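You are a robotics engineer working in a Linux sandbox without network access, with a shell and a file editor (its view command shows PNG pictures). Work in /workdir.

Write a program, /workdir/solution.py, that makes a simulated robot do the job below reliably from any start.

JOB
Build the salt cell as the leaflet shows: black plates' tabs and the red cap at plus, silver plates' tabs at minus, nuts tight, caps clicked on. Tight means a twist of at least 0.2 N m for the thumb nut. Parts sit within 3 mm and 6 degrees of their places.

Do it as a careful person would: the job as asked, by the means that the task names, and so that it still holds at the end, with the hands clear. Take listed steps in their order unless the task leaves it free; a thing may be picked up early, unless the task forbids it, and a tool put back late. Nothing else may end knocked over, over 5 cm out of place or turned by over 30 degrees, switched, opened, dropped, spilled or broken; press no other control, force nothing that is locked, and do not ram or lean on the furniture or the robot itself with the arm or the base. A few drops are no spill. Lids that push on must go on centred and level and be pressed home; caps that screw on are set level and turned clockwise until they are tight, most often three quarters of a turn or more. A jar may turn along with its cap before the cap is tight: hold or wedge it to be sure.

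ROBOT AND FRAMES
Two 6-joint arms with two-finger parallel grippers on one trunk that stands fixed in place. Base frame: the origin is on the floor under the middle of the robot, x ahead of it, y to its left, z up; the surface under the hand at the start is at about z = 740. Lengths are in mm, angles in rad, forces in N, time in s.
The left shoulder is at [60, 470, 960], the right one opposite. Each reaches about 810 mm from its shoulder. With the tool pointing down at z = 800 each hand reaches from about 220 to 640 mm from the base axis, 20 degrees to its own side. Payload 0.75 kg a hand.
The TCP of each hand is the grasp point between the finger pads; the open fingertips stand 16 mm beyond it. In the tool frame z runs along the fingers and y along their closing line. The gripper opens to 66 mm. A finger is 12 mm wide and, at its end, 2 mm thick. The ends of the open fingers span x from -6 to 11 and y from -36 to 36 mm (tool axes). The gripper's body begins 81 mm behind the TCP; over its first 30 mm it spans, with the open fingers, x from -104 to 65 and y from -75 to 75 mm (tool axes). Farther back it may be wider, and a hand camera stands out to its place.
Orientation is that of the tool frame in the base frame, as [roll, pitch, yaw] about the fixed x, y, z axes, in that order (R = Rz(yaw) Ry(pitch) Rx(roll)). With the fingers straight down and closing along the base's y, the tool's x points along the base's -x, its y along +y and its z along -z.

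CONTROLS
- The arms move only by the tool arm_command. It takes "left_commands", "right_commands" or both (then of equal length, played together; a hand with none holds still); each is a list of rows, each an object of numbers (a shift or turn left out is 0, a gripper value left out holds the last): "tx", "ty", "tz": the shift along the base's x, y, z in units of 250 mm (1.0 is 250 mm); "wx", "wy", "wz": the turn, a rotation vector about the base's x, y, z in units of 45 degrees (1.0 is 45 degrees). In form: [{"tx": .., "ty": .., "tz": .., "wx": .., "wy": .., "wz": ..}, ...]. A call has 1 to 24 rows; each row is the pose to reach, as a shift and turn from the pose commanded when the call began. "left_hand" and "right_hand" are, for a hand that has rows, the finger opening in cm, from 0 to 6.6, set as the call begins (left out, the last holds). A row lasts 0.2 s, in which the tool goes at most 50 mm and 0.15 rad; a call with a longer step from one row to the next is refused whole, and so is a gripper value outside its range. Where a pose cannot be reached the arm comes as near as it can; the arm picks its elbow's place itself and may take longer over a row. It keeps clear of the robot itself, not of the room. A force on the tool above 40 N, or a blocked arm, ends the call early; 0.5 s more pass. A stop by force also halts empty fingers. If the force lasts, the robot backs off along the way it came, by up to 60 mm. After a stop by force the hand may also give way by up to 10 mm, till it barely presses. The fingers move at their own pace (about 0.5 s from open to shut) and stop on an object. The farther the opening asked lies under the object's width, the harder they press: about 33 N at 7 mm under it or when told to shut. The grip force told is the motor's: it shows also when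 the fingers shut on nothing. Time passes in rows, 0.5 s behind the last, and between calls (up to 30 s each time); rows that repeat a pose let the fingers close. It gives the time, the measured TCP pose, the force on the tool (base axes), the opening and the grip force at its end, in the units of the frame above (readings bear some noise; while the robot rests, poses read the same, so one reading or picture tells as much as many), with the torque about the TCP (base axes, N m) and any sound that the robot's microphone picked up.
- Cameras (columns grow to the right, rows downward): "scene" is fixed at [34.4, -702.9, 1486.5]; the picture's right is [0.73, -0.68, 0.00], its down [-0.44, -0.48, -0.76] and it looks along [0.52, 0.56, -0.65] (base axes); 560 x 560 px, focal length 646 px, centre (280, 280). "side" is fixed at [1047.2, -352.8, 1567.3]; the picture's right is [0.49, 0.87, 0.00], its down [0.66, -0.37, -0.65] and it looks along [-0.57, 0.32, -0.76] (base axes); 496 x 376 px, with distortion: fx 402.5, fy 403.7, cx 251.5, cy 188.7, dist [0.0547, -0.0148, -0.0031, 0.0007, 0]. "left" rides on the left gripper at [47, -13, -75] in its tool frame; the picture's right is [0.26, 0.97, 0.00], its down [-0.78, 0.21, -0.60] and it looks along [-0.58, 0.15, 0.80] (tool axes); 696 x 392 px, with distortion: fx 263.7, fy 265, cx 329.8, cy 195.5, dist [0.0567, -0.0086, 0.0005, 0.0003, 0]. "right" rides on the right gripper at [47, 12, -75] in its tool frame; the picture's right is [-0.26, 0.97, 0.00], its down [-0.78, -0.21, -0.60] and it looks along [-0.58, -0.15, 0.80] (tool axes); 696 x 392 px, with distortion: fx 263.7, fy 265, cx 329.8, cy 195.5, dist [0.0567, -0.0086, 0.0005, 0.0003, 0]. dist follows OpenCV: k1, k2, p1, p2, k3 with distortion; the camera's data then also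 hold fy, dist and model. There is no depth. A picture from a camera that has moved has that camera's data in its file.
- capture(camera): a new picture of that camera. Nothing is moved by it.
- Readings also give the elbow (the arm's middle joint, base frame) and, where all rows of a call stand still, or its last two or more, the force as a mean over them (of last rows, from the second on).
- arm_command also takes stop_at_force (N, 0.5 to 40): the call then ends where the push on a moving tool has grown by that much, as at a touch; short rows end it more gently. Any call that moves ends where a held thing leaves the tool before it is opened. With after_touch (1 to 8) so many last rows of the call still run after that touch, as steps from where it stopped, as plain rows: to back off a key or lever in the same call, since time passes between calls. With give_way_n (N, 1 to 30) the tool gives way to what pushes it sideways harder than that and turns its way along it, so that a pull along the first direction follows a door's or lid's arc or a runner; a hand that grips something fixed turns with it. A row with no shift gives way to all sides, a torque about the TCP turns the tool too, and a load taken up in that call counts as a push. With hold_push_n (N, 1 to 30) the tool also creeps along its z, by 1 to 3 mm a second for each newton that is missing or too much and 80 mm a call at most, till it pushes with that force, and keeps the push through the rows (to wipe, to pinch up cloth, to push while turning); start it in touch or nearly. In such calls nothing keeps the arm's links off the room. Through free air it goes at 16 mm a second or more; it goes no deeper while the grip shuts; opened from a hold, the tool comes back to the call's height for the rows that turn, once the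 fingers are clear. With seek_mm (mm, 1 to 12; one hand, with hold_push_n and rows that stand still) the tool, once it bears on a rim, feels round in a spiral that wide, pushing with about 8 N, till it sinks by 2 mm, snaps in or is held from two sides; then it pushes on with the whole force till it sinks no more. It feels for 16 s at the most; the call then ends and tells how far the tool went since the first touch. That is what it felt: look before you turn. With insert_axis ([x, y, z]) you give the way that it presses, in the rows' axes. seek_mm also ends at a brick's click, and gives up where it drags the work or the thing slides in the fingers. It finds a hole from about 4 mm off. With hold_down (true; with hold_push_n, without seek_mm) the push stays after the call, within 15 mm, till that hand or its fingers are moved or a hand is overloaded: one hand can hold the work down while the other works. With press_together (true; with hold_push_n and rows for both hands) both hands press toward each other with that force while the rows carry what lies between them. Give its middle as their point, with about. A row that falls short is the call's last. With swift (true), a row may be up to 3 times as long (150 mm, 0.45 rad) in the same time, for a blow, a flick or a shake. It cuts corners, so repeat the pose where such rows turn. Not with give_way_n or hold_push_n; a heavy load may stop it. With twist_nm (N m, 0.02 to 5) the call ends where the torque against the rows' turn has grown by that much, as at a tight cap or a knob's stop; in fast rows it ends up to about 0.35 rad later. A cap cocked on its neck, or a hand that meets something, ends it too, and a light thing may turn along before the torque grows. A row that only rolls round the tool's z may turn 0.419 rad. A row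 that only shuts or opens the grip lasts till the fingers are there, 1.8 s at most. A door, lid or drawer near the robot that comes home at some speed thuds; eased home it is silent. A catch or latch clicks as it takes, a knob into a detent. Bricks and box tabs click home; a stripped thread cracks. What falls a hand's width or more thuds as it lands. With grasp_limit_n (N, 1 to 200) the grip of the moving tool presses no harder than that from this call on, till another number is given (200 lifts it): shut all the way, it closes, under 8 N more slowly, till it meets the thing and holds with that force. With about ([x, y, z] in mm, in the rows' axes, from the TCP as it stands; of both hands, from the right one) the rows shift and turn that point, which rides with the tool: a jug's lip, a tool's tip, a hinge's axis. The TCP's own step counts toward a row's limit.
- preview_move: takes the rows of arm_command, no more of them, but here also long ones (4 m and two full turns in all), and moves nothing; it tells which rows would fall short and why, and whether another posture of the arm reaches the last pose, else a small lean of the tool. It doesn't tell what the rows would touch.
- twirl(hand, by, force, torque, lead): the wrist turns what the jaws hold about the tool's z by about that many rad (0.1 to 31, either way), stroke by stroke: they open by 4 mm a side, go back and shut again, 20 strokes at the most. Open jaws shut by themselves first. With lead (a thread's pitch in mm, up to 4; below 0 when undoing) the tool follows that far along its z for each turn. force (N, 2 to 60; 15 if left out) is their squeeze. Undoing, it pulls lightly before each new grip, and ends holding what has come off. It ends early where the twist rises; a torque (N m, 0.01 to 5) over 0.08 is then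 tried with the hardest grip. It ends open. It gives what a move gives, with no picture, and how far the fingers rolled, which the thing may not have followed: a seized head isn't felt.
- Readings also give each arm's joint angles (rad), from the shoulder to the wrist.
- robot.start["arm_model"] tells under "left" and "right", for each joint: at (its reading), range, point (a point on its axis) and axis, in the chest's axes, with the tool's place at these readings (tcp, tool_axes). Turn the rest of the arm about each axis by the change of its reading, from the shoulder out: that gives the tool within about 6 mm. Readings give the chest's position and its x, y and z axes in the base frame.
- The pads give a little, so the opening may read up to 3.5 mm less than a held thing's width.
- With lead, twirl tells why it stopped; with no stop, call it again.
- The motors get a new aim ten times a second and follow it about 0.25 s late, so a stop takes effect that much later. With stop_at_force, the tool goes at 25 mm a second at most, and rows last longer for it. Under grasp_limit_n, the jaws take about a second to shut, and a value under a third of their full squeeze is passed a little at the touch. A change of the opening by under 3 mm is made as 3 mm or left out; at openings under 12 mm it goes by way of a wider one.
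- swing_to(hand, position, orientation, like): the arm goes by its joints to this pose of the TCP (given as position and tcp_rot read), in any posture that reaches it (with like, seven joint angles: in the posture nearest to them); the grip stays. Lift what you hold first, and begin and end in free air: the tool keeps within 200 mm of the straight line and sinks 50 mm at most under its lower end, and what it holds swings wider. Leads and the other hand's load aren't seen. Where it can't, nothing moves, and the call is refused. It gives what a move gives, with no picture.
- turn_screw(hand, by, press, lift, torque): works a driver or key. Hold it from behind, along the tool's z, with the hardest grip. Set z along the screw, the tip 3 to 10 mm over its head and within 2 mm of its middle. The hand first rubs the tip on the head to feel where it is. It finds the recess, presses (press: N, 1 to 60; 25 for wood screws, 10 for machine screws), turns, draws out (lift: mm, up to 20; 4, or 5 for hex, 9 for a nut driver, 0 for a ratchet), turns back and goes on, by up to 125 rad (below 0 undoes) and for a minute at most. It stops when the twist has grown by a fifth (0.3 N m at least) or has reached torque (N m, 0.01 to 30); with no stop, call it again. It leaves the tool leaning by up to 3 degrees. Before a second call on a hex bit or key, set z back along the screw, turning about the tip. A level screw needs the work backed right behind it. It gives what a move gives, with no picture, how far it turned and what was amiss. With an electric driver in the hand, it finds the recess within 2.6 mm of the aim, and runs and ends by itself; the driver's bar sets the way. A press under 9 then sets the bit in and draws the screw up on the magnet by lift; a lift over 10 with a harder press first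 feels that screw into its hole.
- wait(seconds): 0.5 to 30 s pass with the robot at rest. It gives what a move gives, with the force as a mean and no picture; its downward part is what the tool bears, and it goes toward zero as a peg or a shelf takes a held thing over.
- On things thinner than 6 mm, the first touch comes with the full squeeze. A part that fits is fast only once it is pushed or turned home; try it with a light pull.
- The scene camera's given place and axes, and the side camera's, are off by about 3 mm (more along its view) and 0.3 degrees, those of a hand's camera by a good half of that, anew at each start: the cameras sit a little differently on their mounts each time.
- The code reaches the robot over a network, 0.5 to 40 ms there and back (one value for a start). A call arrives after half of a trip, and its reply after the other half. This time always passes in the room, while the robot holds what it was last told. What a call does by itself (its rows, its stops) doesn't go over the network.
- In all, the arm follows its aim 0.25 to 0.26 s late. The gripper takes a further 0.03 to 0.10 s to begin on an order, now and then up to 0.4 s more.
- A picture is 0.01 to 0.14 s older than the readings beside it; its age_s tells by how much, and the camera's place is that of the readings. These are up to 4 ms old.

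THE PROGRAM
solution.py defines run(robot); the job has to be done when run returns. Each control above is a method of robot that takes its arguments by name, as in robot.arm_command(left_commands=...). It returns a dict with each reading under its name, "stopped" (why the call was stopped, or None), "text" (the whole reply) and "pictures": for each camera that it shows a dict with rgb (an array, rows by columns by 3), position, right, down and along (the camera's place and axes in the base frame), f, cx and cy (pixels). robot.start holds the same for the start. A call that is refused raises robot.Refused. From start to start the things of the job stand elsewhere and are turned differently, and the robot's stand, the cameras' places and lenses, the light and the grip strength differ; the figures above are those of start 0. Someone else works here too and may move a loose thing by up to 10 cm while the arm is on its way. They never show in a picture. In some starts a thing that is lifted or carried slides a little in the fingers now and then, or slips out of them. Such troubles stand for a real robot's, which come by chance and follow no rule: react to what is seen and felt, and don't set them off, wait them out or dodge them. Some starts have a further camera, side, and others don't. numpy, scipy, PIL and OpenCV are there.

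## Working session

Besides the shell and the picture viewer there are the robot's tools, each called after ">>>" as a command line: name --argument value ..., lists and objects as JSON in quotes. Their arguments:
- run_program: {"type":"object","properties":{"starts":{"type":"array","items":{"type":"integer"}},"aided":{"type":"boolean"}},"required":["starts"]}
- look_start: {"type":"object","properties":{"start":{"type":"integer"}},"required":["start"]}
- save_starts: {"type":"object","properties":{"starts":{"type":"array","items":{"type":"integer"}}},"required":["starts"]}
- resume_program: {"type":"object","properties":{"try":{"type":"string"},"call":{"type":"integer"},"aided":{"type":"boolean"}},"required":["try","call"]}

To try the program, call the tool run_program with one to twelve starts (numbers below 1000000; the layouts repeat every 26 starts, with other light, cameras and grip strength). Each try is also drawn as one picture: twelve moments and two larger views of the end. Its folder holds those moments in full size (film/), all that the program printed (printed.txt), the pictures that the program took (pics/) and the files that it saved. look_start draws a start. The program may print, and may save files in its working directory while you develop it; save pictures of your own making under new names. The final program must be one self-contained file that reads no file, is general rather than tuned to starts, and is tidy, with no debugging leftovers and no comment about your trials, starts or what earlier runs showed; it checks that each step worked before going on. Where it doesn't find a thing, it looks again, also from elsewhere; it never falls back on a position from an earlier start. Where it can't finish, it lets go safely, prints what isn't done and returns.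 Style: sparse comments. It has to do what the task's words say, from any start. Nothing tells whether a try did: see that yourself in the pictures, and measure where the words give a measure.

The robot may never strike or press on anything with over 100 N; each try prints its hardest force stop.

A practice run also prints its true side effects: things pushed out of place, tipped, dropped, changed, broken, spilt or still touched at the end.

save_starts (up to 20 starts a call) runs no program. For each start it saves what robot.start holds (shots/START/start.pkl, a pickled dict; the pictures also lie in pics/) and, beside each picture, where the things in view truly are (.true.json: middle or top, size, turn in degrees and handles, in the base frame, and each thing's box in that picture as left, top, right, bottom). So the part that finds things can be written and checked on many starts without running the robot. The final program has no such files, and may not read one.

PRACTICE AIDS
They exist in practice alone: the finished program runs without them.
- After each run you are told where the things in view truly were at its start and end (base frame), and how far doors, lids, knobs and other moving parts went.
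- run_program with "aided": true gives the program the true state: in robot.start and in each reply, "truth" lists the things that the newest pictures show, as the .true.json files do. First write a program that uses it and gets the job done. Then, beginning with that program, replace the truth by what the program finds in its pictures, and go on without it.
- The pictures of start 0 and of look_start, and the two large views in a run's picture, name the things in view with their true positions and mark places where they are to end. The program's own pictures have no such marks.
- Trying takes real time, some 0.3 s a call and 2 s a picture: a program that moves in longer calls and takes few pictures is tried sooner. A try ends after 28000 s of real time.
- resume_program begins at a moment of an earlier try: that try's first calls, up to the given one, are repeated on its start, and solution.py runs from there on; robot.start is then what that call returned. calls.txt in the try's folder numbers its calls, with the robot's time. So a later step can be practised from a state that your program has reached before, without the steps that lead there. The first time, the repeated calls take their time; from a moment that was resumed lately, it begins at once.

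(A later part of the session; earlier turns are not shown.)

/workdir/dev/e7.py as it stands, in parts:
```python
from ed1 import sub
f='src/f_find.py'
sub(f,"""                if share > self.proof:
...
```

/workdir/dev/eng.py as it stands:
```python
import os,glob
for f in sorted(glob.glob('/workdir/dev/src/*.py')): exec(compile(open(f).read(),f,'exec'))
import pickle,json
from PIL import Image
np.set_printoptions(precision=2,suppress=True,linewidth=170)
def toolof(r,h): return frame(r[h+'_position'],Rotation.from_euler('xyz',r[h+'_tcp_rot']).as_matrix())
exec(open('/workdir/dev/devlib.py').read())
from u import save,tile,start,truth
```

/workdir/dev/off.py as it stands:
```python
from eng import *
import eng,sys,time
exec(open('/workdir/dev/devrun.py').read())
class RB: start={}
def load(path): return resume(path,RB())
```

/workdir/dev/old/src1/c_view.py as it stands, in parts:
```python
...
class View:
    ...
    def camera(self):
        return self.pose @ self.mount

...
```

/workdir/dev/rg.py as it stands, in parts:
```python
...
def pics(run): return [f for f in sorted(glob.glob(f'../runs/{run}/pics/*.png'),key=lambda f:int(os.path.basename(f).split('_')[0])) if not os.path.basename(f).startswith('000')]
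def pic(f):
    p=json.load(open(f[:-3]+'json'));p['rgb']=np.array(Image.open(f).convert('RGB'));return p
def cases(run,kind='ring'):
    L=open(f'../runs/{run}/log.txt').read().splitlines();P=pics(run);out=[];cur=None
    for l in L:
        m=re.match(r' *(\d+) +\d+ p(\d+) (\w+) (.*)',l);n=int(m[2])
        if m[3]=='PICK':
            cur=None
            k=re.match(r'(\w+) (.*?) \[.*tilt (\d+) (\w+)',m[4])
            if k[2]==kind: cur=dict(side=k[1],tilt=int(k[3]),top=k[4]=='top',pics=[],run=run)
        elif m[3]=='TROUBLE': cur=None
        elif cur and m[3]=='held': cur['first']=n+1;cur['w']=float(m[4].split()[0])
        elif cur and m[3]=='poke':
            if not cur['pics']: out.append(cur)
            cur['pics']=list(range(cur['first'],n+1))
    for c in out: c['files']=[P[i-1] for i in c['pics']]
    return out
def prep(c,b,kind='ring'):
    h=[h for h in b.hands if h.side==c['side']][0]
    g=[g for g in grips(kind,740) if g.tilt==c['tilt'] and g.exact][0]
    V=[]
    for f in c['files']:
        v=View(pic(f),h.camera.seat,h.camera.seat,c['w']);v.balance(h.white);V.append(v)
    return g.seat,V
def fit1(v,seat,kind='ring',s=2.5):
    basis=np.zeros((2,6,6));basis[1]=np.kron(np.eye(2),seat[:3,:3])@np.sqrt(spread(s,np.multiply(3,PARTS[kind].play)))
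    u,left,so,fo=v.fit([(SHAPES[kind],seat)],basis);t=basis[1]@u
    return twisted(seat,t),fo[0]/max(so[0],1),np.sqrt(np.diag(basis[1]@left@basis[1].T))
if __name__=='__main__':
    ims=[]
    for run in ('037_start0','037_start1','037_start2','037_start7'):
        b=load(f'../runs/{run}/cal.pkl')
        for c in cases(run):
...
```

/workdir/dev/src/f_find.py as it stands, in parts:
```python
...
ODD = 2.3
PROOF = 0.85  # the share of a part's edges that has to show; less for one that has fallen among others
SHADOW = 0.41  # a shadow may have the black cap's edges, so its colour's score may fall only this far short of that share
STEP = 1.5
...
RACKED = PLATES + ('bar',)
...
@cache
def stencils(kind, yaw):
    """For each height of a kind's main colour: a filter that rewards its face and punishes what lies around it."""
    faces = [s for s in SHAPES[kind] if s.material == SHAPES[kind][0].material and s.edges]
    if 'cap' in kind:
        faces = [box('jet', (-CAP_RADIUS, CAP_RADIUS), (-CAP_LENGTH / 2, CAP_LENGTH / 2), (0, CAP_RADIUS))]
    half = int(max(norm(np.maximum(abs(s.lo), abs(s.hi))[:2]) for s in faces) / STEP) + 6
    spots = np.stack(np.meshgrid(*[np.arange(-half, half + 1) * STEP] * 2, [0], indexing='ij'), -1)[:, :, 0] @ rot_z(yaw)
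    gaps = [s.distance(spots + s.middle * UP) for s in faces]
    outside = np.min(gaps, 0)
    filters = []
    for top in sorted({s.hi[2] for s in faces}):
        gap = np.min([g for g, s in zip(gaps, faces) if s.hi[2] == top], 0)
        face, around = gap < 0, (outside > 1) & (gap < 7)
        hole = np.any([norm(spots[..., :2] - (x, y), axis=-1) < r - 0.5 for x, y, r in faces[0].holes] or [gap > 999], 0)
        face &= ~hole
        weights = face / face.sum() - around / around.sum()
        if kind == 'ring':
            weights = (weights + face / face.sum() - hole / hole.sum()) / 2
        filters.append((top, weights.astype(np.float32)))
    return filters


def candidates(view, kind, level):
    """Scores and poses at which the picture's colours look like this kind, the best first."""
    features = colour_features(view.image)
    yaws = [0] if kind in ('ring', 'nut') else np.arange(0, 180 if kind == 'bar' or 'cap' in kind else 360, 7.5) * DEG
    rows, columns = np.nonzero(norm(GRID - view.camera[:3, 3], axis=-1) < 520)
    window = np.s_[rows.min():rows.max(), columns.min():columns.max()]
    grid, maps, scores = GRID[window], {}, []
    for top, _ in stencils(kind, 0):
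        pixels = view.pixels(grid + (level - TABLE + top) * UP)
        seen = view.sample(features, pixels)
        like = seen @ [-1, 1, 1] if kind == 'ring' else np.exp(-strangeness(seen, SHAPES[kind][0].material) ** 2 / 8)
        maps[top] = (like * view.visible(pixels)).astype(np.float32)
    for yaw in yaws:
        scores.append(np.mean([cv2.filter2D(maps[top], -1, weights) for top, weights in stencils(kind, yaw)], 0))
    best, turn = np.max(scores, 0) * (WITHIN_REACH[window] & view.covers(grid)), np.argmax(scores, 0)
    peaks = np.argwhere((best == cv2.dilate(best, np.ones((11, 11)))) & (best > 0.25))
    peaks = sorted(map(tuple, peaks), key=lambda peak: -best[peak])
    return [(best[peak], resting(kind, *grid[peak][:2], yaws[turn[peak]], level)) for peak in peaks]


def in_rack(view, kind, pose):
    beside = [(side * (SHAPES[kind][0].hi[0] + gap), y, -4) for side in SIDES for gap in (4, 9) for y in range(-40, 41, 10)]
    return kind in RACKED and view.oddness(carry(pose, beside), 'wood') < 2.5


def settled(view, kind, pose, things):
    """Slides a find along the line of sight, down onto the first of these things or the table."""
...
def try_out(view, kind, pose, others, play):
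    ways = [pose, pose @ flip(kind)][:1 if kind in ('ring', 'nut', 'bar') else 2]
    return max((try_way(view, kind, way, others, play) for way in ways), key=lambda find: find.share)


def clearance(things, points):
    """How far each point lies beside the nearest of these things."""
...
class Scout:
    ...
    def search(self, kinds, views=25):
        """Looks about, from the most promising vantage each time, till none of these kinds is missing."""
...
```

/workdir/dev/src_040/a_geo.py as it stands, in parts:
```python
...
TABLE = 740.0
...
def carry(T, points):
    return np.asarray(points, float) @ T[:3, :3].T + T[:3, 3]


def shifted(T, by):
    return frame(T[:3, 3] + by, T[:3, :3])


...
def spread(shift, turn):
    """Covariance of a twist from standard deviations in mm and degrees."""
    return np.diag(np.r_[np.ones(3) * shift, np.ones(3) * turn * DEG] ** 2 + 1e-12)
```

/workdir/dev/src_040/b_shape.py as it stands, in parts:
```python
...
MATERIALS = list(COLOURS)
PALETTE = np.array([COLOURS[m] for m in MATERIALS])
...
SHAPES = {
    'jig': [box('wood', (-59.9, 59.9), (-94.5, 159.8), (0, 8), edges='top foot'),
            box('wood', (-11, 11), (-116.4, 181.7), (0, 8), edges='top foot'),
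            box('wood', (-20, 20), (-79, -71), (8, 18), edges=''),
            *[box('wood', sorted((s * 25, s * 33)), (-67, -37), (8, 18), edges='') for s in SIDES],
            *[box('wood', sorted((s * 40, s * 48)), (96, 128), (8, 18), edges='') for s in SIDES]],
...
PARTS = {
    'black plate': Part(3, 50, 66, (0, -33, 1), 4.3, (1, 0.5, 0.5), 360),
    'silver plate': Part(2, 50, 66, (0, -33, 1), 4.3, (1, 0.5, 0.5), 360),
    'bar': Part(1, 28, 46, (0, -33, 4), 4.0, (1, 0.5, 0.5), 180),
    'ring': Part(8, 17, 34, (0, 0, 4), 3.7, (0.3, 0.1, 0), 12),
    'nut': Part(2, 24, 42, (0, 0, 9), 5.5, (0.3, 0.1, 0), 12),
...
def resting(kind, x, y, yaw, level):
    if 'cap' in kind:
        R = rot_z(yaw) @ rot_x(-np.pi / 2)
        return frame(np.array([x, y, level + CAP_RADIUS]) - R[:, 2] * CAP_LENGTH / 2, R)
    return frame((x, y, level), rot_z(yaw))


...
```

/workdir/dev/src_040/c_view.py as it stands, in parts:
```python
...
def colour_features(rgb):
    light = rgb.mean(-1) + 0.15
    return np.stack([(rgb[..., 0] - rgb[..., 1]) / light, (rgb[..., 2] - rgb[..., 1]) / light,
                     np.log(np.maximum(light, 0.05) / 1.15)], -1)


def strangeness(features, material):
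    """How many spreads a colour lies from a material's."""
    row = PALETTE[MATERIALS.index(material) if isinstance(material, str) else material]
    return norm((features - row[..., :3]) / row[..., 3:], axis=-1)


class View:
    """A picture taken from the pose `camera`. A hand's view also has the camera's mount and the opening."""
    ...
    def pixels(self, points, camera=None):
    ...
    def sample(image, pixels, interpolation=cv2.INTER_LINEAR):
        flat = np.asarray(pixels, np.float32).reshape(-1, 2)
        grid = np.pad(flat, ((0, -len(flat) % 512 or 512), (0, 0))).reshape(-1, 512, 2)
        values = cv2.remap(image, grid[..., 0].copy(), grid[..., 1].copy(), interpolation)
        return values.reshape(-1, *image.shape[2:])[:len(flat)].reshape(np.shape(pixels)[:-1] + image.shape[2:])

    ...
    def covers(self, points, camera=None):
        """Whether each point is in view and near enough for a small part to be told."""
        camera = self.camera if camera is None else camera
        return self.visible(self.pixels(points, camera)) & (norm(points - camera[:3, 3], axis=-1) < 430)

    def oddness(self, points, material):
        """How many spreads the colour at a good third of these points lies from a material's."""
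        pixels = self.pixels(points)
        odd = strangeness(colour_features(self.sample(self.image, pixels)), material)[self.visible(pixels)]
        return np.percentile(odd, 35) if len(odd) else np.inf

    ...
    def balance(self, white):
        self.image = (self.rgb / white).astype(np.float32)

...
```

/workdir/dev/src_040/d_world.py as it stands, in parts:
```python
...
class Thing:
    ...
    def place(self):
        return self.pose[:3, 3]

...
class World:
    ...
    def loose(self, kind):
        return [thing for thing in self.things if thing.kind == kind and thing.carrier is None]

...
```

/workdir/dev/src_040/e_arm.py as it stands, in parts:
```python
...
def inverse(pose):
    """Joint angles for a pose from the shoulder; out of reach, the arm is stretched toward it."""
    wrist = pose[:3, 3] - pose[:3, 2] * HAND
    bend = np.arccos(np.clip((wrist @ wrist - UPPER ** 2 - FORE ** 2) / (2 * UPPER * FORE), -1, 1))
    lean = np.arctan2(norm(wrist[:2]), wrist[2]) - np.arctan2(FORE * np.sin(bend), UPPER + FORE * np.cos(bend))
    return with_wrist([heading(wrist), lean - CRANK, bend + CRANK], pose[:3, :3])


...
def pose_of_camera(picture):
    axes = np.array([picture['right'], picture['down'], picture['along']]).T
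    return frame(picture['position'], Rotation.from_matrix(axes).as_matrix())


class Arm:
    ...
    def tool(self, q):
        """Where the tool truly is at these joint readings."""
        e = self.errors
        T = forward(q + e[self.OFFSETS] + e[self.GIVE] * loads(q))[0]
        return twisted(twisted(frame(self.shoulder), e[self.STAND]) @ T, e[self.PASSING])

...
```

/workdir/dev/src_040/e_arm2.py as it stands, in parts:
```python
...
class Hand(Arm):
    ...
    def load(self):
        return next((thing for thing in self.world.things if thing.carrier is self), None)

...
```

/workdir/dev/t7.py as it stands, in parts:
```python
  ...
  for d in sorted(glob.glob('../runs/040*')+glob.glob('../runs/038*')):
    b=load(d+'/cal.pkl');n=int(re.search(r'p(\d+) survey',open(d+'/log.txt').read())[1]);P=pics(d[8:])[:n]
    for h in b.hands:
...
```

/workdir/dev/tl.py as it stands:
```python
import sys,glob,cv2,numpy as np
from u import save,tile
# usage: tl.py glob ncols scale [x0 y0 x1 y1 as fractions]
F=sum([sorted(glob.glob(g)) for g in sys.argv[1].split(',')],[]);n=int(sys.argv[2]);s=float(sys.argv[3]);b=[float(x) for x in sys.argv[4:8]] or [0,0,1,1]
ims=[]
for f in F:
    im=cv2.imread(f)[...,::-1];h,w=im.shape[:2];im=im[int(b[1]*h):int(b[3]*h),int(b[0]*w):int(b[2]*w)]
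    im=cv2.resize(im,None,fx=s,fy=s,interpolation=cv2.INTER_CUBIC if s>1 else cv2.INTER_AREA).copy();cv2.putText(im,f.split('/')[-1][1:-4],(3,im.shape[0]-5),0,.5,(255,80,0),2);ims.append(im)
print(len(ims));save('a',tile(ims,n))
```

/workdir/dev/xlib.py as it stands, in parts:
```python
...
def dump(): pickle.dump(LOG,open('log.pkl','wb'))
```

View /workdir/v/a.png

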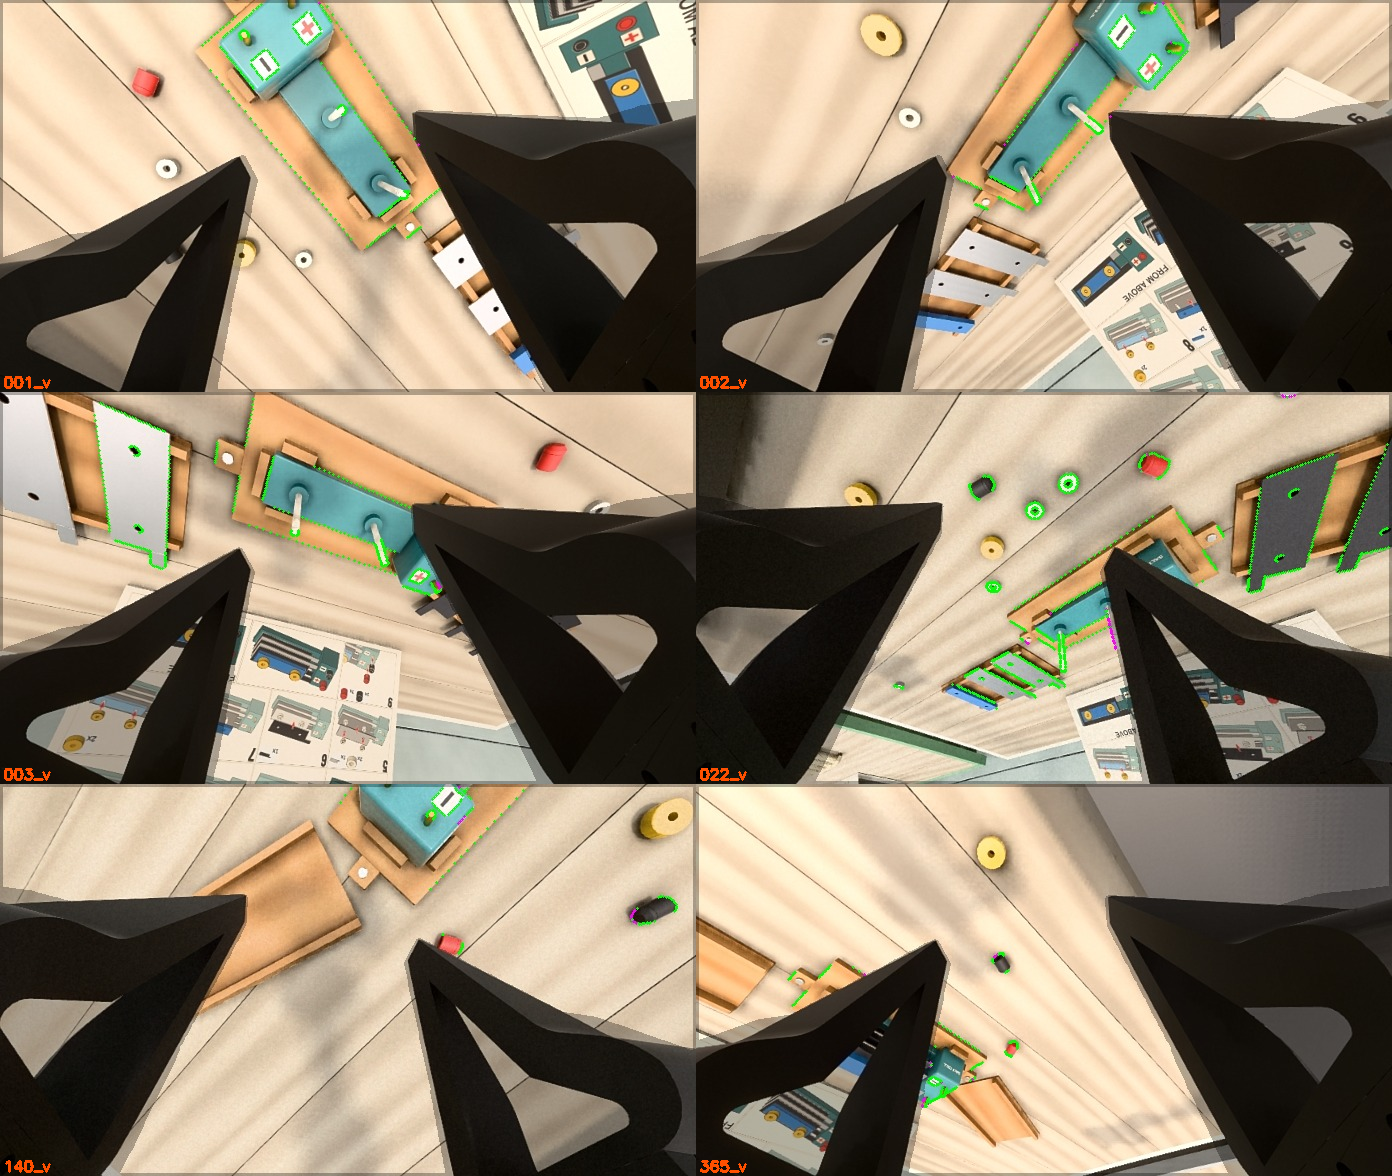

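```bash
cd /workdir/dev; cat > t8.py <<'EOF'
from rg import *
import re,sys
src=open('src/f_find.py').read()
a=src.index('def candidates');b_=src.index('def in_rack')
exec(src[a:b_].replace('best > 0.25','best > 0.08'))
def views(run,n=None):
    b=load(f'../runs/{run}/cal.pkl');n=n or int(re.search(r'p(\d+) survey',open(f'../runs/{run}/log.txt').read())[1])
    for f in pics(run)[:n]:
        h=[h for h in b.hands if h.side in f][0];p=pic(f)
        q=inverse(shifted(pose_of_camera(p)@inv(h.camera.seat),-h.shoulder))
        v=View(p,h.tool(q)@h.camera.seat,h.camera.seat,66);v.balance(h.white);yield b,f,v
if __name__=='__main__':
    out=[]
    for run in sys.argv[2:]:
        for b,f,v in views(run,14):
            for kind in ('nut','ring','red cap','black cap'):
                main=SHAPES[kind][0];known=b.world.loose(kind)
                for score,pose in candidates(v,kind,TABLE)[:4+2*PARTS[kind].count]:
                    odd=v.oddness(carry(pose,np.linspace(main.lo,main.hi,22)[3:-3]),main.material)
                    bases=[t for t in b.world.things if t.kind=='jig'];pose=settled(v,kind,pose,bases)
                    d=min([norm(t.place[:2]-pose[:2,3]) for t in known]+[999]);true=d<(24 if 'cap' in kind else 9)
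                    if not true and odd>ODD: continue
                    if not true and clearance([t for t in b.world.things if t.kind in('cell','rack')+RACKED],pose[:3,3])<main.hi[0]-4: continue
                    sh,pose=try_out(v,kind,pose,[],0*spread(1,1))
                    ft=colour_features(v.sample(v.image,v.pixels(carry(pose,[[6,0,main.hi[2]],[-6,0,main.hi[2]],[0,6,main.hi[2]],[0,-6,main.hi[2]]]))).mean(0))
                    out.append((run,f,kind,true,score,sh,odd,pose[:3,3],ft))
    pickle.dump(out,open(sys.argv[1],'wb'))
EOF
export OMP_NUM_THREADS=1 OPENBLAS_NUM_THREADS=1; cd ../runs; A=$(ls -d 042_*); B=$(ls -d 040_start{9,11,12,13,17,18,21,25} 038_start{3,4,7,22}); cd ../dev; time (python t8.py s1.pkl $A & python t8.py s2.pkl $B; wait)
python - <<'EOF'
import pickle,numpy as np
np.set_printoptions(precision=2,suppress=True,linewidth=170)
O=pickle.load(open('s1.pkl','rb'))+pickle.load(open('s2.pkl','rb'))
for k in('nut','ring','red cap','black cap'):
    T=[o for o in O if o[2]==k and o[3]];F=[o for o in O if o[2]==k and not o[3]]
    print(k,len(T),'true score pct',np.percentile([o[4] for o in T if o[5]>.85],[0,2,10,50]),'odd',np.percentile([o[6] for o in T if o[5]>.85],[50,90,98,100]),'false',len(F))
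    for o in sorted(F,key=lambda o:-o[5])[:7]: print('    ',o[0],o[1].split('/')[-1],'%.2f %.2f %.1f'%o[4:7],o[7].round())
for r in sorted({o[0] for o in O}):
    T=[o for o in O if o[2]=='nut' and o[3] and o[0]==r and o[5]>.7]
    if T: print(r,len(T),np.median([o[8] for o in T],0),np.percentile([o[4] for o in T],[0,50,100]))
EOF
```

```text
nut 251 true score pct [0.26 0.27 0.32 0.47] odd [1.01 1.6  1.85 1.92] false 462
     042_start16 044_right.png 0.21 0.82 1.7 [548.  66. 740.]
     042_start20 016_left.png 0.32 0.73 1.6 [579. -52. 748.]
     040_start13 043_left.png 0.19 0.72 1.8 [493.  50. 745.]
     042_start27 026_left.png 0.23 0.70 1.7 [597. 106. 748.]
     042_start32 029_left.png 0.24 0.69 2.0 [594. 116. 749.]
     038_start22 018_left.png 0.31 0.65 1.7 [584. -46. 748.]
     042_start20 019_left.png 0.27 0.65 1.6 [ 389. -257.  740.]
ring 704 true score pct [0.31 0.43 0.56 0.77] odd [0.55 0.87 1.24 1.6 ] false 448
     040_start21 044_right.png 0.46 0.68 0.6 [ 657. -247.  740.]
     042_start31 008_right.png 0.33 0.63 1.2 [599.  12. 758.]
     040_start17 029_left.png 0.22 0.62 0.7 [434. 223. 740.]
     040_start21 008_right.png 0.31 0.58 1.8 [601. -36. 758.]
     040_start12 033_right.png 0.34 0.56 1.0 [ 745. -189.  740.]
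     042_start23 018_left.png 0.34 0.55 2.1 [630.  14. 740.]
     042_start32 013_right.png 0.25 0.50 1.2 [672.  80. 740.]
red cap 156 true score pct [0.33 0.42 0.46 0.5 ] odd [0.58 0.83 1.14 1.36] false 65
     038_start22 018_left.png 0.46 0.97 0.8 [399. -35. 748.]
     042_start16 030_right.png 0.36 0.61 0.7 [ 752. -233.  748.]
     042_start23 030_left.png 0.24 0.61 1.1 [743. 193. 748.]
     042_start16 018_left.png 0.36 0.60 2.3 [628.  11. 748.]
     042_start23 021_left.png 0.34 0.59 2.3 [614. -20. 748.]
     042_start23 035_left.png 0.30 0.59 1.5 [728. 181. 748.]
     038_start22 024_left.png 0.31 0.53 2.0 [586. -89. 766.]
black cap 136 true score pct [0.47 0.5  0.53 0.56] odd [1.1  1.42 1.63 1.87] false 229
     040_start18 029_left.png 0.37 0.96 1.7 [662. 155. 748.]
     042_start15 036_left.png 0.39 0.93 1.8 [637. 108. 748.]
     042_start15 036_left.png 0.41 0.89 0.9 [689. 265. 748.]
     038_start7 029_left.png 0.26 0.85 2.1 [474. 540. 748.]
     042_start20 009_right.png 0.37 0.84 1.8 [ 762. -260.  748.]
     038_start4 031_left.png 0.29 0.84 2.2 [682. 189. 748.]
     042_start27 042_left.png 0.34 0.81 1.5 [714. 305. 748.]
038_start22 8 [ 0.1  -0.37 -0.03] [0.4  0.49 0.54]
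038_start3 11 [ 0.12 -0.58  0.01] [0.44 0.52 0.59]
038_start4 11 [ 0.05 -0.37  0.  ] [0.29 0.4  0.62]
038_start7 8 [ 0.13 -0.48  0.01] [0.35 0.5  0.58]
040_start11 5 [ 0.11 -0.38  0.05] [0.4  0.49 0.5 ]
040_start12 10 [ 0.11 -0.35 -0.01] [0.28 0.48 0.57]
040_start13 12 [ 0.1  -0.44  0.05] [0.3  0.46 0.52]
040_start17 8 [ 0.06 -0.25 -0.05] [0.26 0.31 0.35]
040_start18 13 [ 0.09 -0.35 -0.  ] [0.29 0.38 0.45]
040_start21 9 [ 0.11 -0.46  0.04] [0.43 0.49 0.55]
040_start25 14 [ 0.1  -0.36 -0.03] [0.27 0.46 0.53]
040_start9 11 [ 0.13 -0.53  0.05] [0.36 0.55 0.64]
042_start10 11 [ 0.08 -0.31  0.02] [0.26 0.38 0.53]
042_start15 8 [ 0.11 -0.65 -0.21] [0.3  0.54 0.6 ]
042_start16 5 [ 0.05 -0.4  -0.03] [0.37 0.47 0.49]
042_start20 14 [ 0.12 -0.5   0.03] [0.37 0.51 0.58]
042_start23 8 [ 0.07 -0.35  0.01] [0.37 0.39 0.45]
042_start27 8 [ 0.09 -0.31  0.04] [0.33 0.39 0.48]
042_start28 7 [ 0.06 -0.34  0.04] [0.31 0.35 0.48]
042_start31 9 [ 0.12 -0.47  0.05] [0.3  0.51 0.61]
042_start32 12 [ 0.11 -0.45  0.04] [0.43 0.52 0.59]
042_start40 9 [ 0.11 -0.44  0.04] [0.39 0.5  0.61]
042_start45 17 [ 0.09 -0.33 -0.01] [0.26 0.41 0.59]
real	2m43.376s
user	5m14.436s
sys	0m8.273s
```

```bash
cd /workdir/dev; cat > t9.py <<'EOF'
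from t8 import *
import t8
base=src[a:b_].replace('best > 0.25','best > 0.08')
old="like = seen @ [-1, 1, 1] if kind == 'ring' else np.exp(-strangeness(seen, SHAPES[kind][0].material) ** 2 / 8)"
assert old in base
V={'old':old,'lin':"like = seen @ [-2, -2, 0] * (strangeness(seen, 'yellow') < 3)",'lin0':"like = seen @ [-2, -2, 0]",
'pal':"like = np.exp(-norm((seen - [0.10, -0.45, 0]) / [0.06, 0.18, 0.4], axis=-1) ** 2 / 8)"}
FN={}
for k,s in V.items():
    exec(base.replace(old,s));FN[k]=candidates
out=[];kind='nut';main=SHAPES[kind][0]
for run in sys.argv[2:]:
    for b,f,v in views(run,14):
        known=[t.place[:2] for t in b.world.loose(kind)] or [(392,-110),(260,-160)]
        for name,fn in FN.items():
            for rank,(score,pose) in enumerate(fn(v,kind,TABLE)[:8]):
                odd=v.oddness(carry(pose,np.linspace(main.lo,main.hi,22)[3:-3]),main.material)
                pose=settled(v,kind,pose,[t for t in b.world.things if t.kind=='jig'])
                true=min(norm(pose[:2,3]-k) for k in known)<9
                if not true and (odd>ODD or score<.15 or clearance([t for t in b.world.things if t.kind in('cell','rack')+RACKED],pose[:3,3])<9): continue
                sh,pose=try_out(v,kind,pose,[],0*spread(1,1))
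                out.append((run,f,name,true,score,sh,odd,pose[:3,3],rank))
pickle.dump(out,open(sys.argv[1],'wb'))
EOF
export OMP_NUM_THREADS=1 OPENBLAS_NUM_THREADS=1; cd ../runs; A=$(ls -d 042_* | head -10); B=$(ls -d 042_* | tail -2; ls -d 040_start{9,12,13,17,18,25} 038_start{4,22}); cd ../dev; time (python t9.py s1.pkl $A & python t9.py s2.pkl $B; wait)
python - <<'EOF'
import pickle,numpy as np
np.set_printoptions(precision=2,suppress=True,linewidth=170)
O=pickle.load(open('s1.pkl','rb'))+pickle.load(open('s2.pkl','rb'))
for k in('old','lin','lin0','pal'):
    T=[o for o in O if o[2]==k and o[3] and o[5]>.85];F=[o for o in O if o[2]==k and not o[3]]
    print(k,len(T),'true score pct',np.percentile([o[4] for o in T],[0,2,10,50]),'rank',max(o[8] for o in T),'s24',np.array([o[4] for o in T if 'start24' in o[0]]),'false>.25',sum(o[4]>.25 for o in F),'>.42',sum(o[4]>.42 for o in F))
    for o in sorted(F,key=lambda o:-o[5])[:4]: print('    ',o[0],o[1].split('/')[-1],'%.2f %.2f %.1f'%o[4:7],o[7].round())
EOF
```

```text
old 179 true score pct [0.26 0.27 0.31 0.46] rank 6 s24 [] false>.25 197 >.42 4
     042_start16 044_right.png 0.21 0.82 1.7 [548.  66. 740.]
     042_start20 016_left.png 0.32 0.73 1.6 [579. -52. 748.]
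     040_start13 043_left.png 0.19 0.72 1.8 [493.  50. 745.]
     042_start27 026_left.png 0.23 0.70 1.7 [597. 106. 748.]
lin 153 true score pct [0.3  0.33 0.4  0.57] rank 1 s24 [0.33] false>.25 35 >.42 20
     040_start12 021_left.png 0.55 0.93 0.5 [ 419. -106.  740.]
     042_start20 019_left.png 0.86 0.65 1.6 [ 389. -257.  740.]
     040_start12 011_right.png 0.61 0.63 1.3 [ 746. -302.  740.]
     042_start20 004_right.png 0.66 0.57 0.6 [ 392. -264.  740.]
lin0 149 true score pct [0.3  0.33 0.4  0.58] rank 4 s24 [0.33] false>.25 50 >.42 29
     040_start12 021_left.png 0.55 0.93 0.5 [ 419. -106.  740.]
     040_start12 011_right.png 0.69 0.63 1.3 [ 746. -302.  740.]
     042_start20 004_right.png 0.68 0.57 0.6 [ 392. -264.  740.]
     042_start31 005_right.png 0.83 0.56 1.6 [ 310. -210.  740.]
pal 181 true score pct [0.26 0.3  0.37 0.5 ] rank 6 s24 [] false>.25 103 >.42 0
     042_start20 016_left.png 0.30 0.74 1.6 [579. -52. 748.]
     040_start13 043_left.png 0.26 0.72 1.8 [493.  50. 745.]
     038_start22 018_left.png 0.29 0.66 1.7 [584. -46. 748.]
     042_start10 039_right.png 0.22 0.65 1.9 [ 540. -206.  748.]
real	1m8.036s
user	2m6.241s
sys	0m7.822s
```

```bash
cd /workdir/dev; cat > t10.py <<'EOF'
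from t8 import *
import eng
kind='nut';main=SHAPES[kind][0];Y=MATERIALS.index('yellow')
VS=list(views('042_start24',32))
for pal in [tuple(PALETTE[Y]),(0.10,-0.45,0,0.06,0.18,0.4),(0.10,-0.42,0,0.07,0.15,0.4),(0.10,-0.42,0,0.08,0.18,0.4)]:
    PALETTE[Y]=pal;print(pal)
    for b,f,v in VS:
        for k in[(392,-110),(260,-160)]:
            P=resting(kind,*k,0,TABLE)
            if v.covers(carry(P,[[13,0,15],[-13,0,15],[0,13,15],[0,-13,15]])).all():
                c=[(s,p) for s,p in candidates(v,kind,TABLE) if norm(p[:2,3]-k)<14]
                ft=colour_features(v.sample(v.image,v.pixels(carry(P,[[7,0,15],[-7,0,15],[0,7,15],[0,-7,15]]))).mean(0))
                print('  ',f[-13:],k,ft,[('%.2f %.2f'%(s,try_out(v,kind,p,[],0*spread(1,1))[0]),(p[:2,3]-k).round()) for s,p in c[:1]])
print([ (h.side,h.white) for h in b.hands])
EOF
python t10.py
```

```text
(np.float64(0.14), np.float64(-0.58), np.float64(-0.05), np.float64(0.1), np.float64(0.22), np.float64(0.4))
   008_right.png (392, -110) [-0.01 -0.16  0.  ] [('0.17 0.36', array([0., 7.]))]
   014_right.png (392, -110) [-0.05 -0.14  0.04] [('0.20 0.48', array([9., 7.]))]
   /024_left.png (392, -110) [-0.03 -0.14 -0.  ] [('0.18 0.35', array([8., 6.]))]
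   /024_left.png (260, -160) [-0.   -0.19 -0.03] [('0.18 0.54', array([6., 3.]))]
   /051_left.png (392, -110) [-0.05 -0.18  0.  ] [('0.14 0.38', array([-8.,  4.]))]
   /069_left.png (392, -110) [ 0.06 -0.18 -0.07] [('0.25 0.62', array([-2.,  7.]))]
   /071_left.png (392, -110) [ 0.02 -0.19 -0.04] [('0.23 0.56', array([-3.,  8.]))]
   /071_left.png (260, -160) [ 0.03 -0.22 -0.06] [('0.24 0.50', array([3., 9.]))]
   /074_left.png (392, -110) [-0.01 -0.23 -0.04] [('0.20 0.59', array([-2.,  1.]))]
   /074_left.png (260, -160) [-0.02 -0.17 -0.01] [('0.13 0.63', array([2., 3.]))]
   080_right.png (392, -110) [ 0.01 -0.13 -0.  ] [('0.19 0.53', array([ 8., -4.]))]
(0.1, -0.45, 0, 0.06, 0.18, 0.4)
   008_right.png (392, -110) [-0.01 -0.16  0.  ] [('0.18 0.33', array([0., 7.]))]
   014_right.png (392, -110) [-0.05 -0.14  0.04] [('0.19 0.46', array([9., 7.]))]
   /024_left.png (392, -110) [-0.03 -0.14 -0.  ] [('0.18 0.35', array([9., 6.]))]
   /024_left.png (260, -160) [-0.   -0.19 -0.03] [('0.17 0.95', array([2., 0.]))]
   /051_left.png (392, -110) [-0.05 -0.18  0.  ] [('0.14 0.36', array([-8.,  4.]))]
   /069_left.png (392, -110) [ 0.06 -0.18 -0.07] [('0.28 0.96', array([2., 1.]))]
   /071_left.png (392, -110) [ 0.02 -0.19 -0.04] [('0.17 0.93', array([2., 1.]))]
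   /071_left.png (260, -160) [ 0.03 -0.22 -0.06] [('0.27 0.98', array([2., 3.]))]
   /074_left.png (392, -110) [-0.01 -0.23 -0.04] [('0.18 0.58', array([-3.,  1.]))]
   /074_left.png (260, -160) [-0.02 -0.17 -0.01] [('0.09 0.64', array([2., 3.]))]
   080_right.png (392, -110) [ 0.01 -0.13 -0.  ] [('0.13 0.84', array([3., 1.]))]
(0.1, -0.42, 0, 0.07, 0.15, 0.4)
   008_right.png (392, -110) [-0.01 -0.16  0.  ] [('0.21 0.96', array([ 0., -0.]))]
   014_right.png (392, -110) [-0.05 -0.14  0.04] [('0.20 0.48', array([9., 7.]))]
   /024_left.png (392, -110) [-0.03 -0.14 -0.  ] [('0.20 0.45', array([8., 6.]))]
   /024_left.png (260, -160) [-0.   -0.19 -0.03] [('0.25 0.96', array([2., 0.]))]
   /051_left.png (392, -110) [-0.05 -0.18  0.  ] [('0.15 0.35', array([-8.,  4.]))]
   /069_left.png (392, -110) [ 0.06 -0.18 -0.07] [('0.31 0.96', array([2., 1.]))]
   /071_left.png (392, -110) [ 0.02 -0.19 -0.04] [('0.24 0.95', array([2., 1.]))]
   /071_left.png (260, -160) [ 0.03 -0.22 -0.06] [('0.33 0.99', array([2., 3.]))]
   /074_left.png (392, -110) [-0.01 -0.23 -0.04] [('0.25 0.88', array([-2.,  1.]))]
   /074_left.png (260, -160) [-0.02 -0.17 -0.01] [('0.16 0.84', array([2., 3.]))]
   080_right.png (392, -110) [ 0.01 -0.13 -0.  ] [('0.17 0.89', array([3., 1.]))]
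(0.1, -0.42, 0, 0.08, 0.18, 0.4)
   008_right.png (392, -110) [-0.01 -0.16  0.  ] [('0.20 0.32', array([0., 7.]))]
   014_right.png (392, -110) [-0.05 -0.14  0.04] [('0.20 0.49', array([9., 7.]))]
   /024_left.png (392, -110) [-0.03 -0.14 -0.  ] [('0.20 0.47', array([8., 6.]))]
   /024_left.png (260, -160) [-0.   -0.19 -0.03] [('0.23 0.97', array([2., 0.]))]
   /051_left.png (392, -110) [-0.05 -0.18  0.  ] [('0.13 0.37', array([-8.,  4.]))]
   /069_left.png (392, -110) [ 0.06 -0.18 -0.07] [('0.27 0.97', array([2., 1.]))]
   /071_left.png (392, -110) [ 0.02 -0.19 -0.04] [('0.21 0.97', array([2., 1.]))]
   /071_left.png (260, -160) [ 0.03 -0.22 -0.06] [('0.29 0.99', array([2., 3.]))]
   /074_left.png (392, -110) [-0.01 -0.23 -0.04] [('0.20 0.92', array([-2.,  1.]))]
   /074_left.png (260, -160) [-0.02 -0.17 -0.01] [('0.13 0.88', array([2., 3.]))]
   080_right.png (392, -110) [ 0.01 -0.13 -0.  ] [('0.16 0.93', array([3., 1.]))]
[('right', array([241.2 , 213.22, 181.51], dtype=float32)), ('left', array([245.58, 223.52, 194.03], dtype=float32))]
```

```bash
cd /workdir/dev; cat > t9.py <<'EOF'
from t8 import *
import t8,eng
s0=src[src.index('@cache\ndef stencils'):b_].replace('best > 0.25','best > 0.12')
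Y=MATERIALS.index('yellow');OLD=tuple(PALETTE[Y])
V={'old':(OLD,0),'oldhole':(OLD,1),'p1':((0.10,-0.42,0,0.07,0.16,0.4),0),'p1hole':((0.10,-0.42,0,0.07,0.16,0.4),1),'p2hole':((0.08,-0.42,0,0.06,0.18,0.4),1)}
out=[];kind='nut';main=SHAPES[kind][0]
for run in sys.argv[2:]:
    VS=list(views(run,30 if '24' in run else 12))
    for name,(pal,hole) in V.items():
        PALETTE[Y]=pal;exec(s0.replace("if kind == 'ring':\n            weights","if kind in ('ring','nut'):\n            weights") if hole else s0)
        for b,f,v in VS:
            known=[t.place[:2] for t in b.world.loose(kind)] or [(392,-110),(260,-160)]
            for rank,(score,pose) in enumerate(candidates(v,kind,TABLE)[:8]):
                odd=v.oddness(carry(pose,np.linspace(main.lo,main.hi,22)[3:-3]),main.material)
                pose=settled(v,kind,pose,[t for t in b.world.things if t.kind=='jig'])
                true=min(norm(pose[:2,3]-k) for k in known)<14
                if not true and (odd>ODD or score<.15 or clearance([t for t in b.world.things if t.kind in('cell','rack')+RACKED],pose[:3,3])<9): continue
                sh,pose=try_out(v,kind,pose,[],0*spread(1,1))
                out.append((run,f,name,true,score,sh,odd,pose[:3,3],rank))
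pickle.dump(out,open(sys.argv[1],'wb'))
EOF
export OMP_NUM_THREADS=1 OPENBLAS_NUM_THREADS=1; cd ../runs; A=$(ls -d 042_* | head -9); B=$(ls -d 042_* | tail -3; ls -d 040_start{9,12,13,17,18,25} 038_start{4,22}); cd ../dev; time (python t9.py s1.pkl $A & python t9.py s2.pkl $B; wait)
cat > t9r.py <<'EOF'
import pickle,numpy as np
np.set_printoptions(precision=2,suppress=True,linewidth=170)
O=pickle.load(open('s1.pkl','rb'))+pickle.load(open('s2.pkl','rb'))
for k in dict.fromkeys(o[2] for o in O):
    T=[o for o in O if o[2]==k and o[3] and o[5]>.85];F=[o for o in O if o[2]==k and not o[3]]
    print(k,len(T),'true score pct',np.percentile([o[4] for o in T],[0,2,10,50]),'odd max %.1f'%max(o[6] for o in T),'rank',max(o[8] for o in T),'s24',np.array([o[4] for o in T if 'start24' in o[0]]),'false>.25',sum(o[4]>.25 for o in F),'>.42',sum(o[4]>.42 for o in F))
    for o in sorted(F,key=lambda o:-o[5])[:4]: print('    ',o[0],o[1].split('/')[-1],'%.2f %.2f %.1f'%o[4:7],o[7].round())
EOF
python t9r.py
```

```text
old 168 true score pct [0.26 0.27 0.32 0.46] odd max 1.9 rank 6 s24 [] false>.25 177 >.42 2
     042_start20 016_left.png 0.32 0.73 1.6 [579. -52. 748.]
     042_start27 026_left.png 0.23 0.70 1.7 [597. 106. 748.]
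     042_start32 029_left.png 0.24 0.69 2.0 [594. 116. 749.]
     038_start22 018_left.png 0.31 0.65 1.7 [584. -46. 748.]
oldhole 175 true score pct [0.15 0.17 0.24 0.45] odd max 2.2 rank 7 s24 [0.17 0.17 0.21 0.15] false>.25 179 >.42 0
     042_start20 016_left.png 0.27 0.83 1.9 [536. -30. 746.]
     042_start20 024_left.png 0.27 0.83 2.0 [544. -27. 748.]
     042_start24 055_right.png 0.25 0.79 2.1 [ 554. -207.  748.]
     038_start22 024_left.png 0.27 0.78 1.9 [544. -25. 748.]
p1 179 true score pct [0.22 0.25 0.35 0.5 ] odd max 2.0 rank 7 s24 [0.23 0.3  0.32 0.22 0.23] false>.25 138 >.42 0
     042_start20 016_left.png 0.32 0.72 1.8 [579. -52. 748.]
     042_start32 029_left.png 0.22 0.65 2.0 [595. 116. 749.]
     038_start22 018_left.png 0.31 0.64 1.8 [585. -46. 748.]
     038_start4 026_left.png 0.25 0.63 1.9 [549.  24. 748.]
p1hole 182 true score pct [0.26 0.29 0.42 0.62] odd max 2.3 rank 2 s24 [0.27 0.36 0.41 0.43 0.35 0.33 0.3 ] false>.25 256 >.42 0
     042_start20 024_left.png 0.30 0.85 2.0 [544. -27. 748.]
     042_start20 016_left.png 0.32 0.84 1.9 [536. -30. 746.]
     042_start20 022_left.png 0.30 0.79 1.9 [542. -29. 748.]
     042_start24 055_right.png 0.29 0.78 2.0 [ 554. -207.  748.]
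p2hole 183 true score pct [0.22 0.31 0.44 0.61] odd max 2.3 rank 5 s24 [0.32 0.4  0.47 0.48 0.4  0.36 0.36] false>.25 112 >.42 0
     042_start20 024_left.png 0.24 0.81 2.2 [544. -27. 748.]
     042_start20 016_left.png 0.28 0.78 2.0 [534. -30. 747.]
     038_start22 018_left.png 0.26 0.75 2.1 [539. -23. 748.]
     042_start24 055_right.png 0.28 0.74 2.0 [ 554. -207.  748.]
real	1m26.542s
user	2m41.054s
sys	0m1.673s
```

```bash
cd /workdir/dev; cat > t11.py <<'EOF'
from rg import *
Y=MATERIALS.index('yellow');OLD=tuple(PALETTE[Y]);R=[]
for d in sorted(glob.glob('../runs/042_*')+glob.glob('../runs/040_*')):
    run=d[8:];b=load(d+'/cal.pkl')
    for c in cases(run,'nut'):
        try: seat,V=prep(c,b,'nut')
        except IndexError: continue
        row=[]
        for pal in (OLD,(0.08,-0.42,0,0.06,0.18,0.4),(0.09,-0.44,0,0.07,0.19,0.4)):
            PALETTE[Y]=pal;F=[fit1(v,seat,'nut',1.5) for v in V[:3]];P=np.array([carry(inv(seat),f[0][:3,3]) for f in F])
            row.append((min(f[1] for f in F),*P[0],norm(P.std(0))))
        R.append(row)
R=np.array(R);print(len(R))
for i in range(3): print('share',np.percentile(R[:,i,0],[0,5,25,50]),'scatter',np.percentile(R[:,i,4],[50,90,100]),'pos',R[:,i,1:4].mean(0),R[:,i,1:4].std(0),'diff',np.percentile(norm(R[:,i,1:4]-R[:,0,1:4],axis=1),[50,90,100]))
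EOF
python t11.py; cd ../runs; grep -h "confirm nut" 04[02]*/log.txt | awk '{print $7}' | sort -n | head -8 | tr '\n' ' '; grep -h "poke" 04[02]*/log.txt | awk '{print $5}' | sort -n | uniq -c
```

```text
44
share [0.91 0.92 0.95 0.97] scatter [0.1  0.37 1.13] pos [ 0.09  0.16 -1.64] [0.17 0.92 1.13] diff [0. 0. 0.]
share [0.76 0.93 0.94 0.97] scatter [0.1  0.39 1.05] pos [ 0.08  0.15 -1.63] [0.16 0.92 1.16] diff [0.04 0.18 0.68]
share [0.79 0.92 0.95 0.97] scatter [0.1  0.38 1.07] pos [ 0.08  0.15 -1.64] [0.16 0.92 1.17] diff [0.03 0.1  0.65]
0.82 0.97 0.99 0.99 0.99 1.0 1.0 1.0     409 0
    159 1
     67 2
     25 3
     11 4
      6 5
      4 6
      4 7
      3 8
      3 9
      2 10
      2 11
```

```bash
cd /workdir/runs; sed -n 34,40p 042_start27/log.txt | cut -c1-160; grep -n -E "^ *(41[5-9]|42[0-9]|43[0-5]) " 042_start45/log.txt | cut -c1-160;  grep -n -E "^ *(6[3-8][0-9]) " 042_start45/log.txt | cut -c1-160; cd ../dev; python tl.py '../runs/042_start27/d03[3-9]_v.jpg,../runs/042_start27/d04[0-8]_v.jpg' 4 2.2 0.42 0.1 0.65 0.5
```

```text
  77  177 p25 on [ -1.01  -1.67 -24.44  -0.8   -1.71 -22.15]
  78  178 p25 low [ 0.03  0.22 46.4 ]
  79  179 p25 low [ 0.61  1.39 29.89]
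  82  182 p26 confirm black plate 134 0.98 [ 0.14  0.96 27.81]
  82  182 p26 PICK right ring [382. -53. 740.] -> [599. -18. 770.] cost 5.4 tilt 42 top
  87  198 p27 down 0.4 [ 0.51 -0.03  0.36]
  89  201 p27 held 16.9 [-1.75  0.   -0.21 -0.   -0.08  0.  ]
163: 416  728 p122 poke 1 [ 0.29 -0.05 -5.27] [ 0.43 -0.19 -5.4 ] [-0.45 -0.63] 0.97
164: 419  731 p123 confirm nut 58 1.0 [-0.17 39.22 83.14]
165: 431  754 p126 free 0 [-0.06] 83.0
193: 637 1049 p136 free 28 [-0.1  -0.16 -0.02 -0.18 -0.2  -0.18] 80.3
194: 644 1059 p136 free 29 [-0.18 -0.15 -0.26 -0.24 -0.26 -0.07] 80.2
195: 651 1069 p136 free 30 [-0.12 -0.14 -0.2  -0.13 -0.3  -0.21] 80.1
196: 659 1078 p139 stroke 31 [0 0 0 0 0 0] 0 0 79.7 0.95 149.0
197: 666 1088 p139 stroke 32 [-0.05  0.08 -0.13 -0.09 -0.12 -0.07] 6 0 79.6 0.95 149.0
198: 673 1099 p139 stroke 33 [-0.03 -0.05 -0.12  0.14 -0.07 -0.06] 6 0 79.5 0.95 149.0
199: 682 1108 p142 stroke 34 [0.08 0.3  0.3  0.3  0.3  0.3 ] 1 0.16 79.4 0.97 56.0
200: 689 1119 p142 stroke 35 [ 0.03 -0.01  0.03  0.   -0.12 -0.01] 6 0.05 79.3 0.97 56.0
16
```

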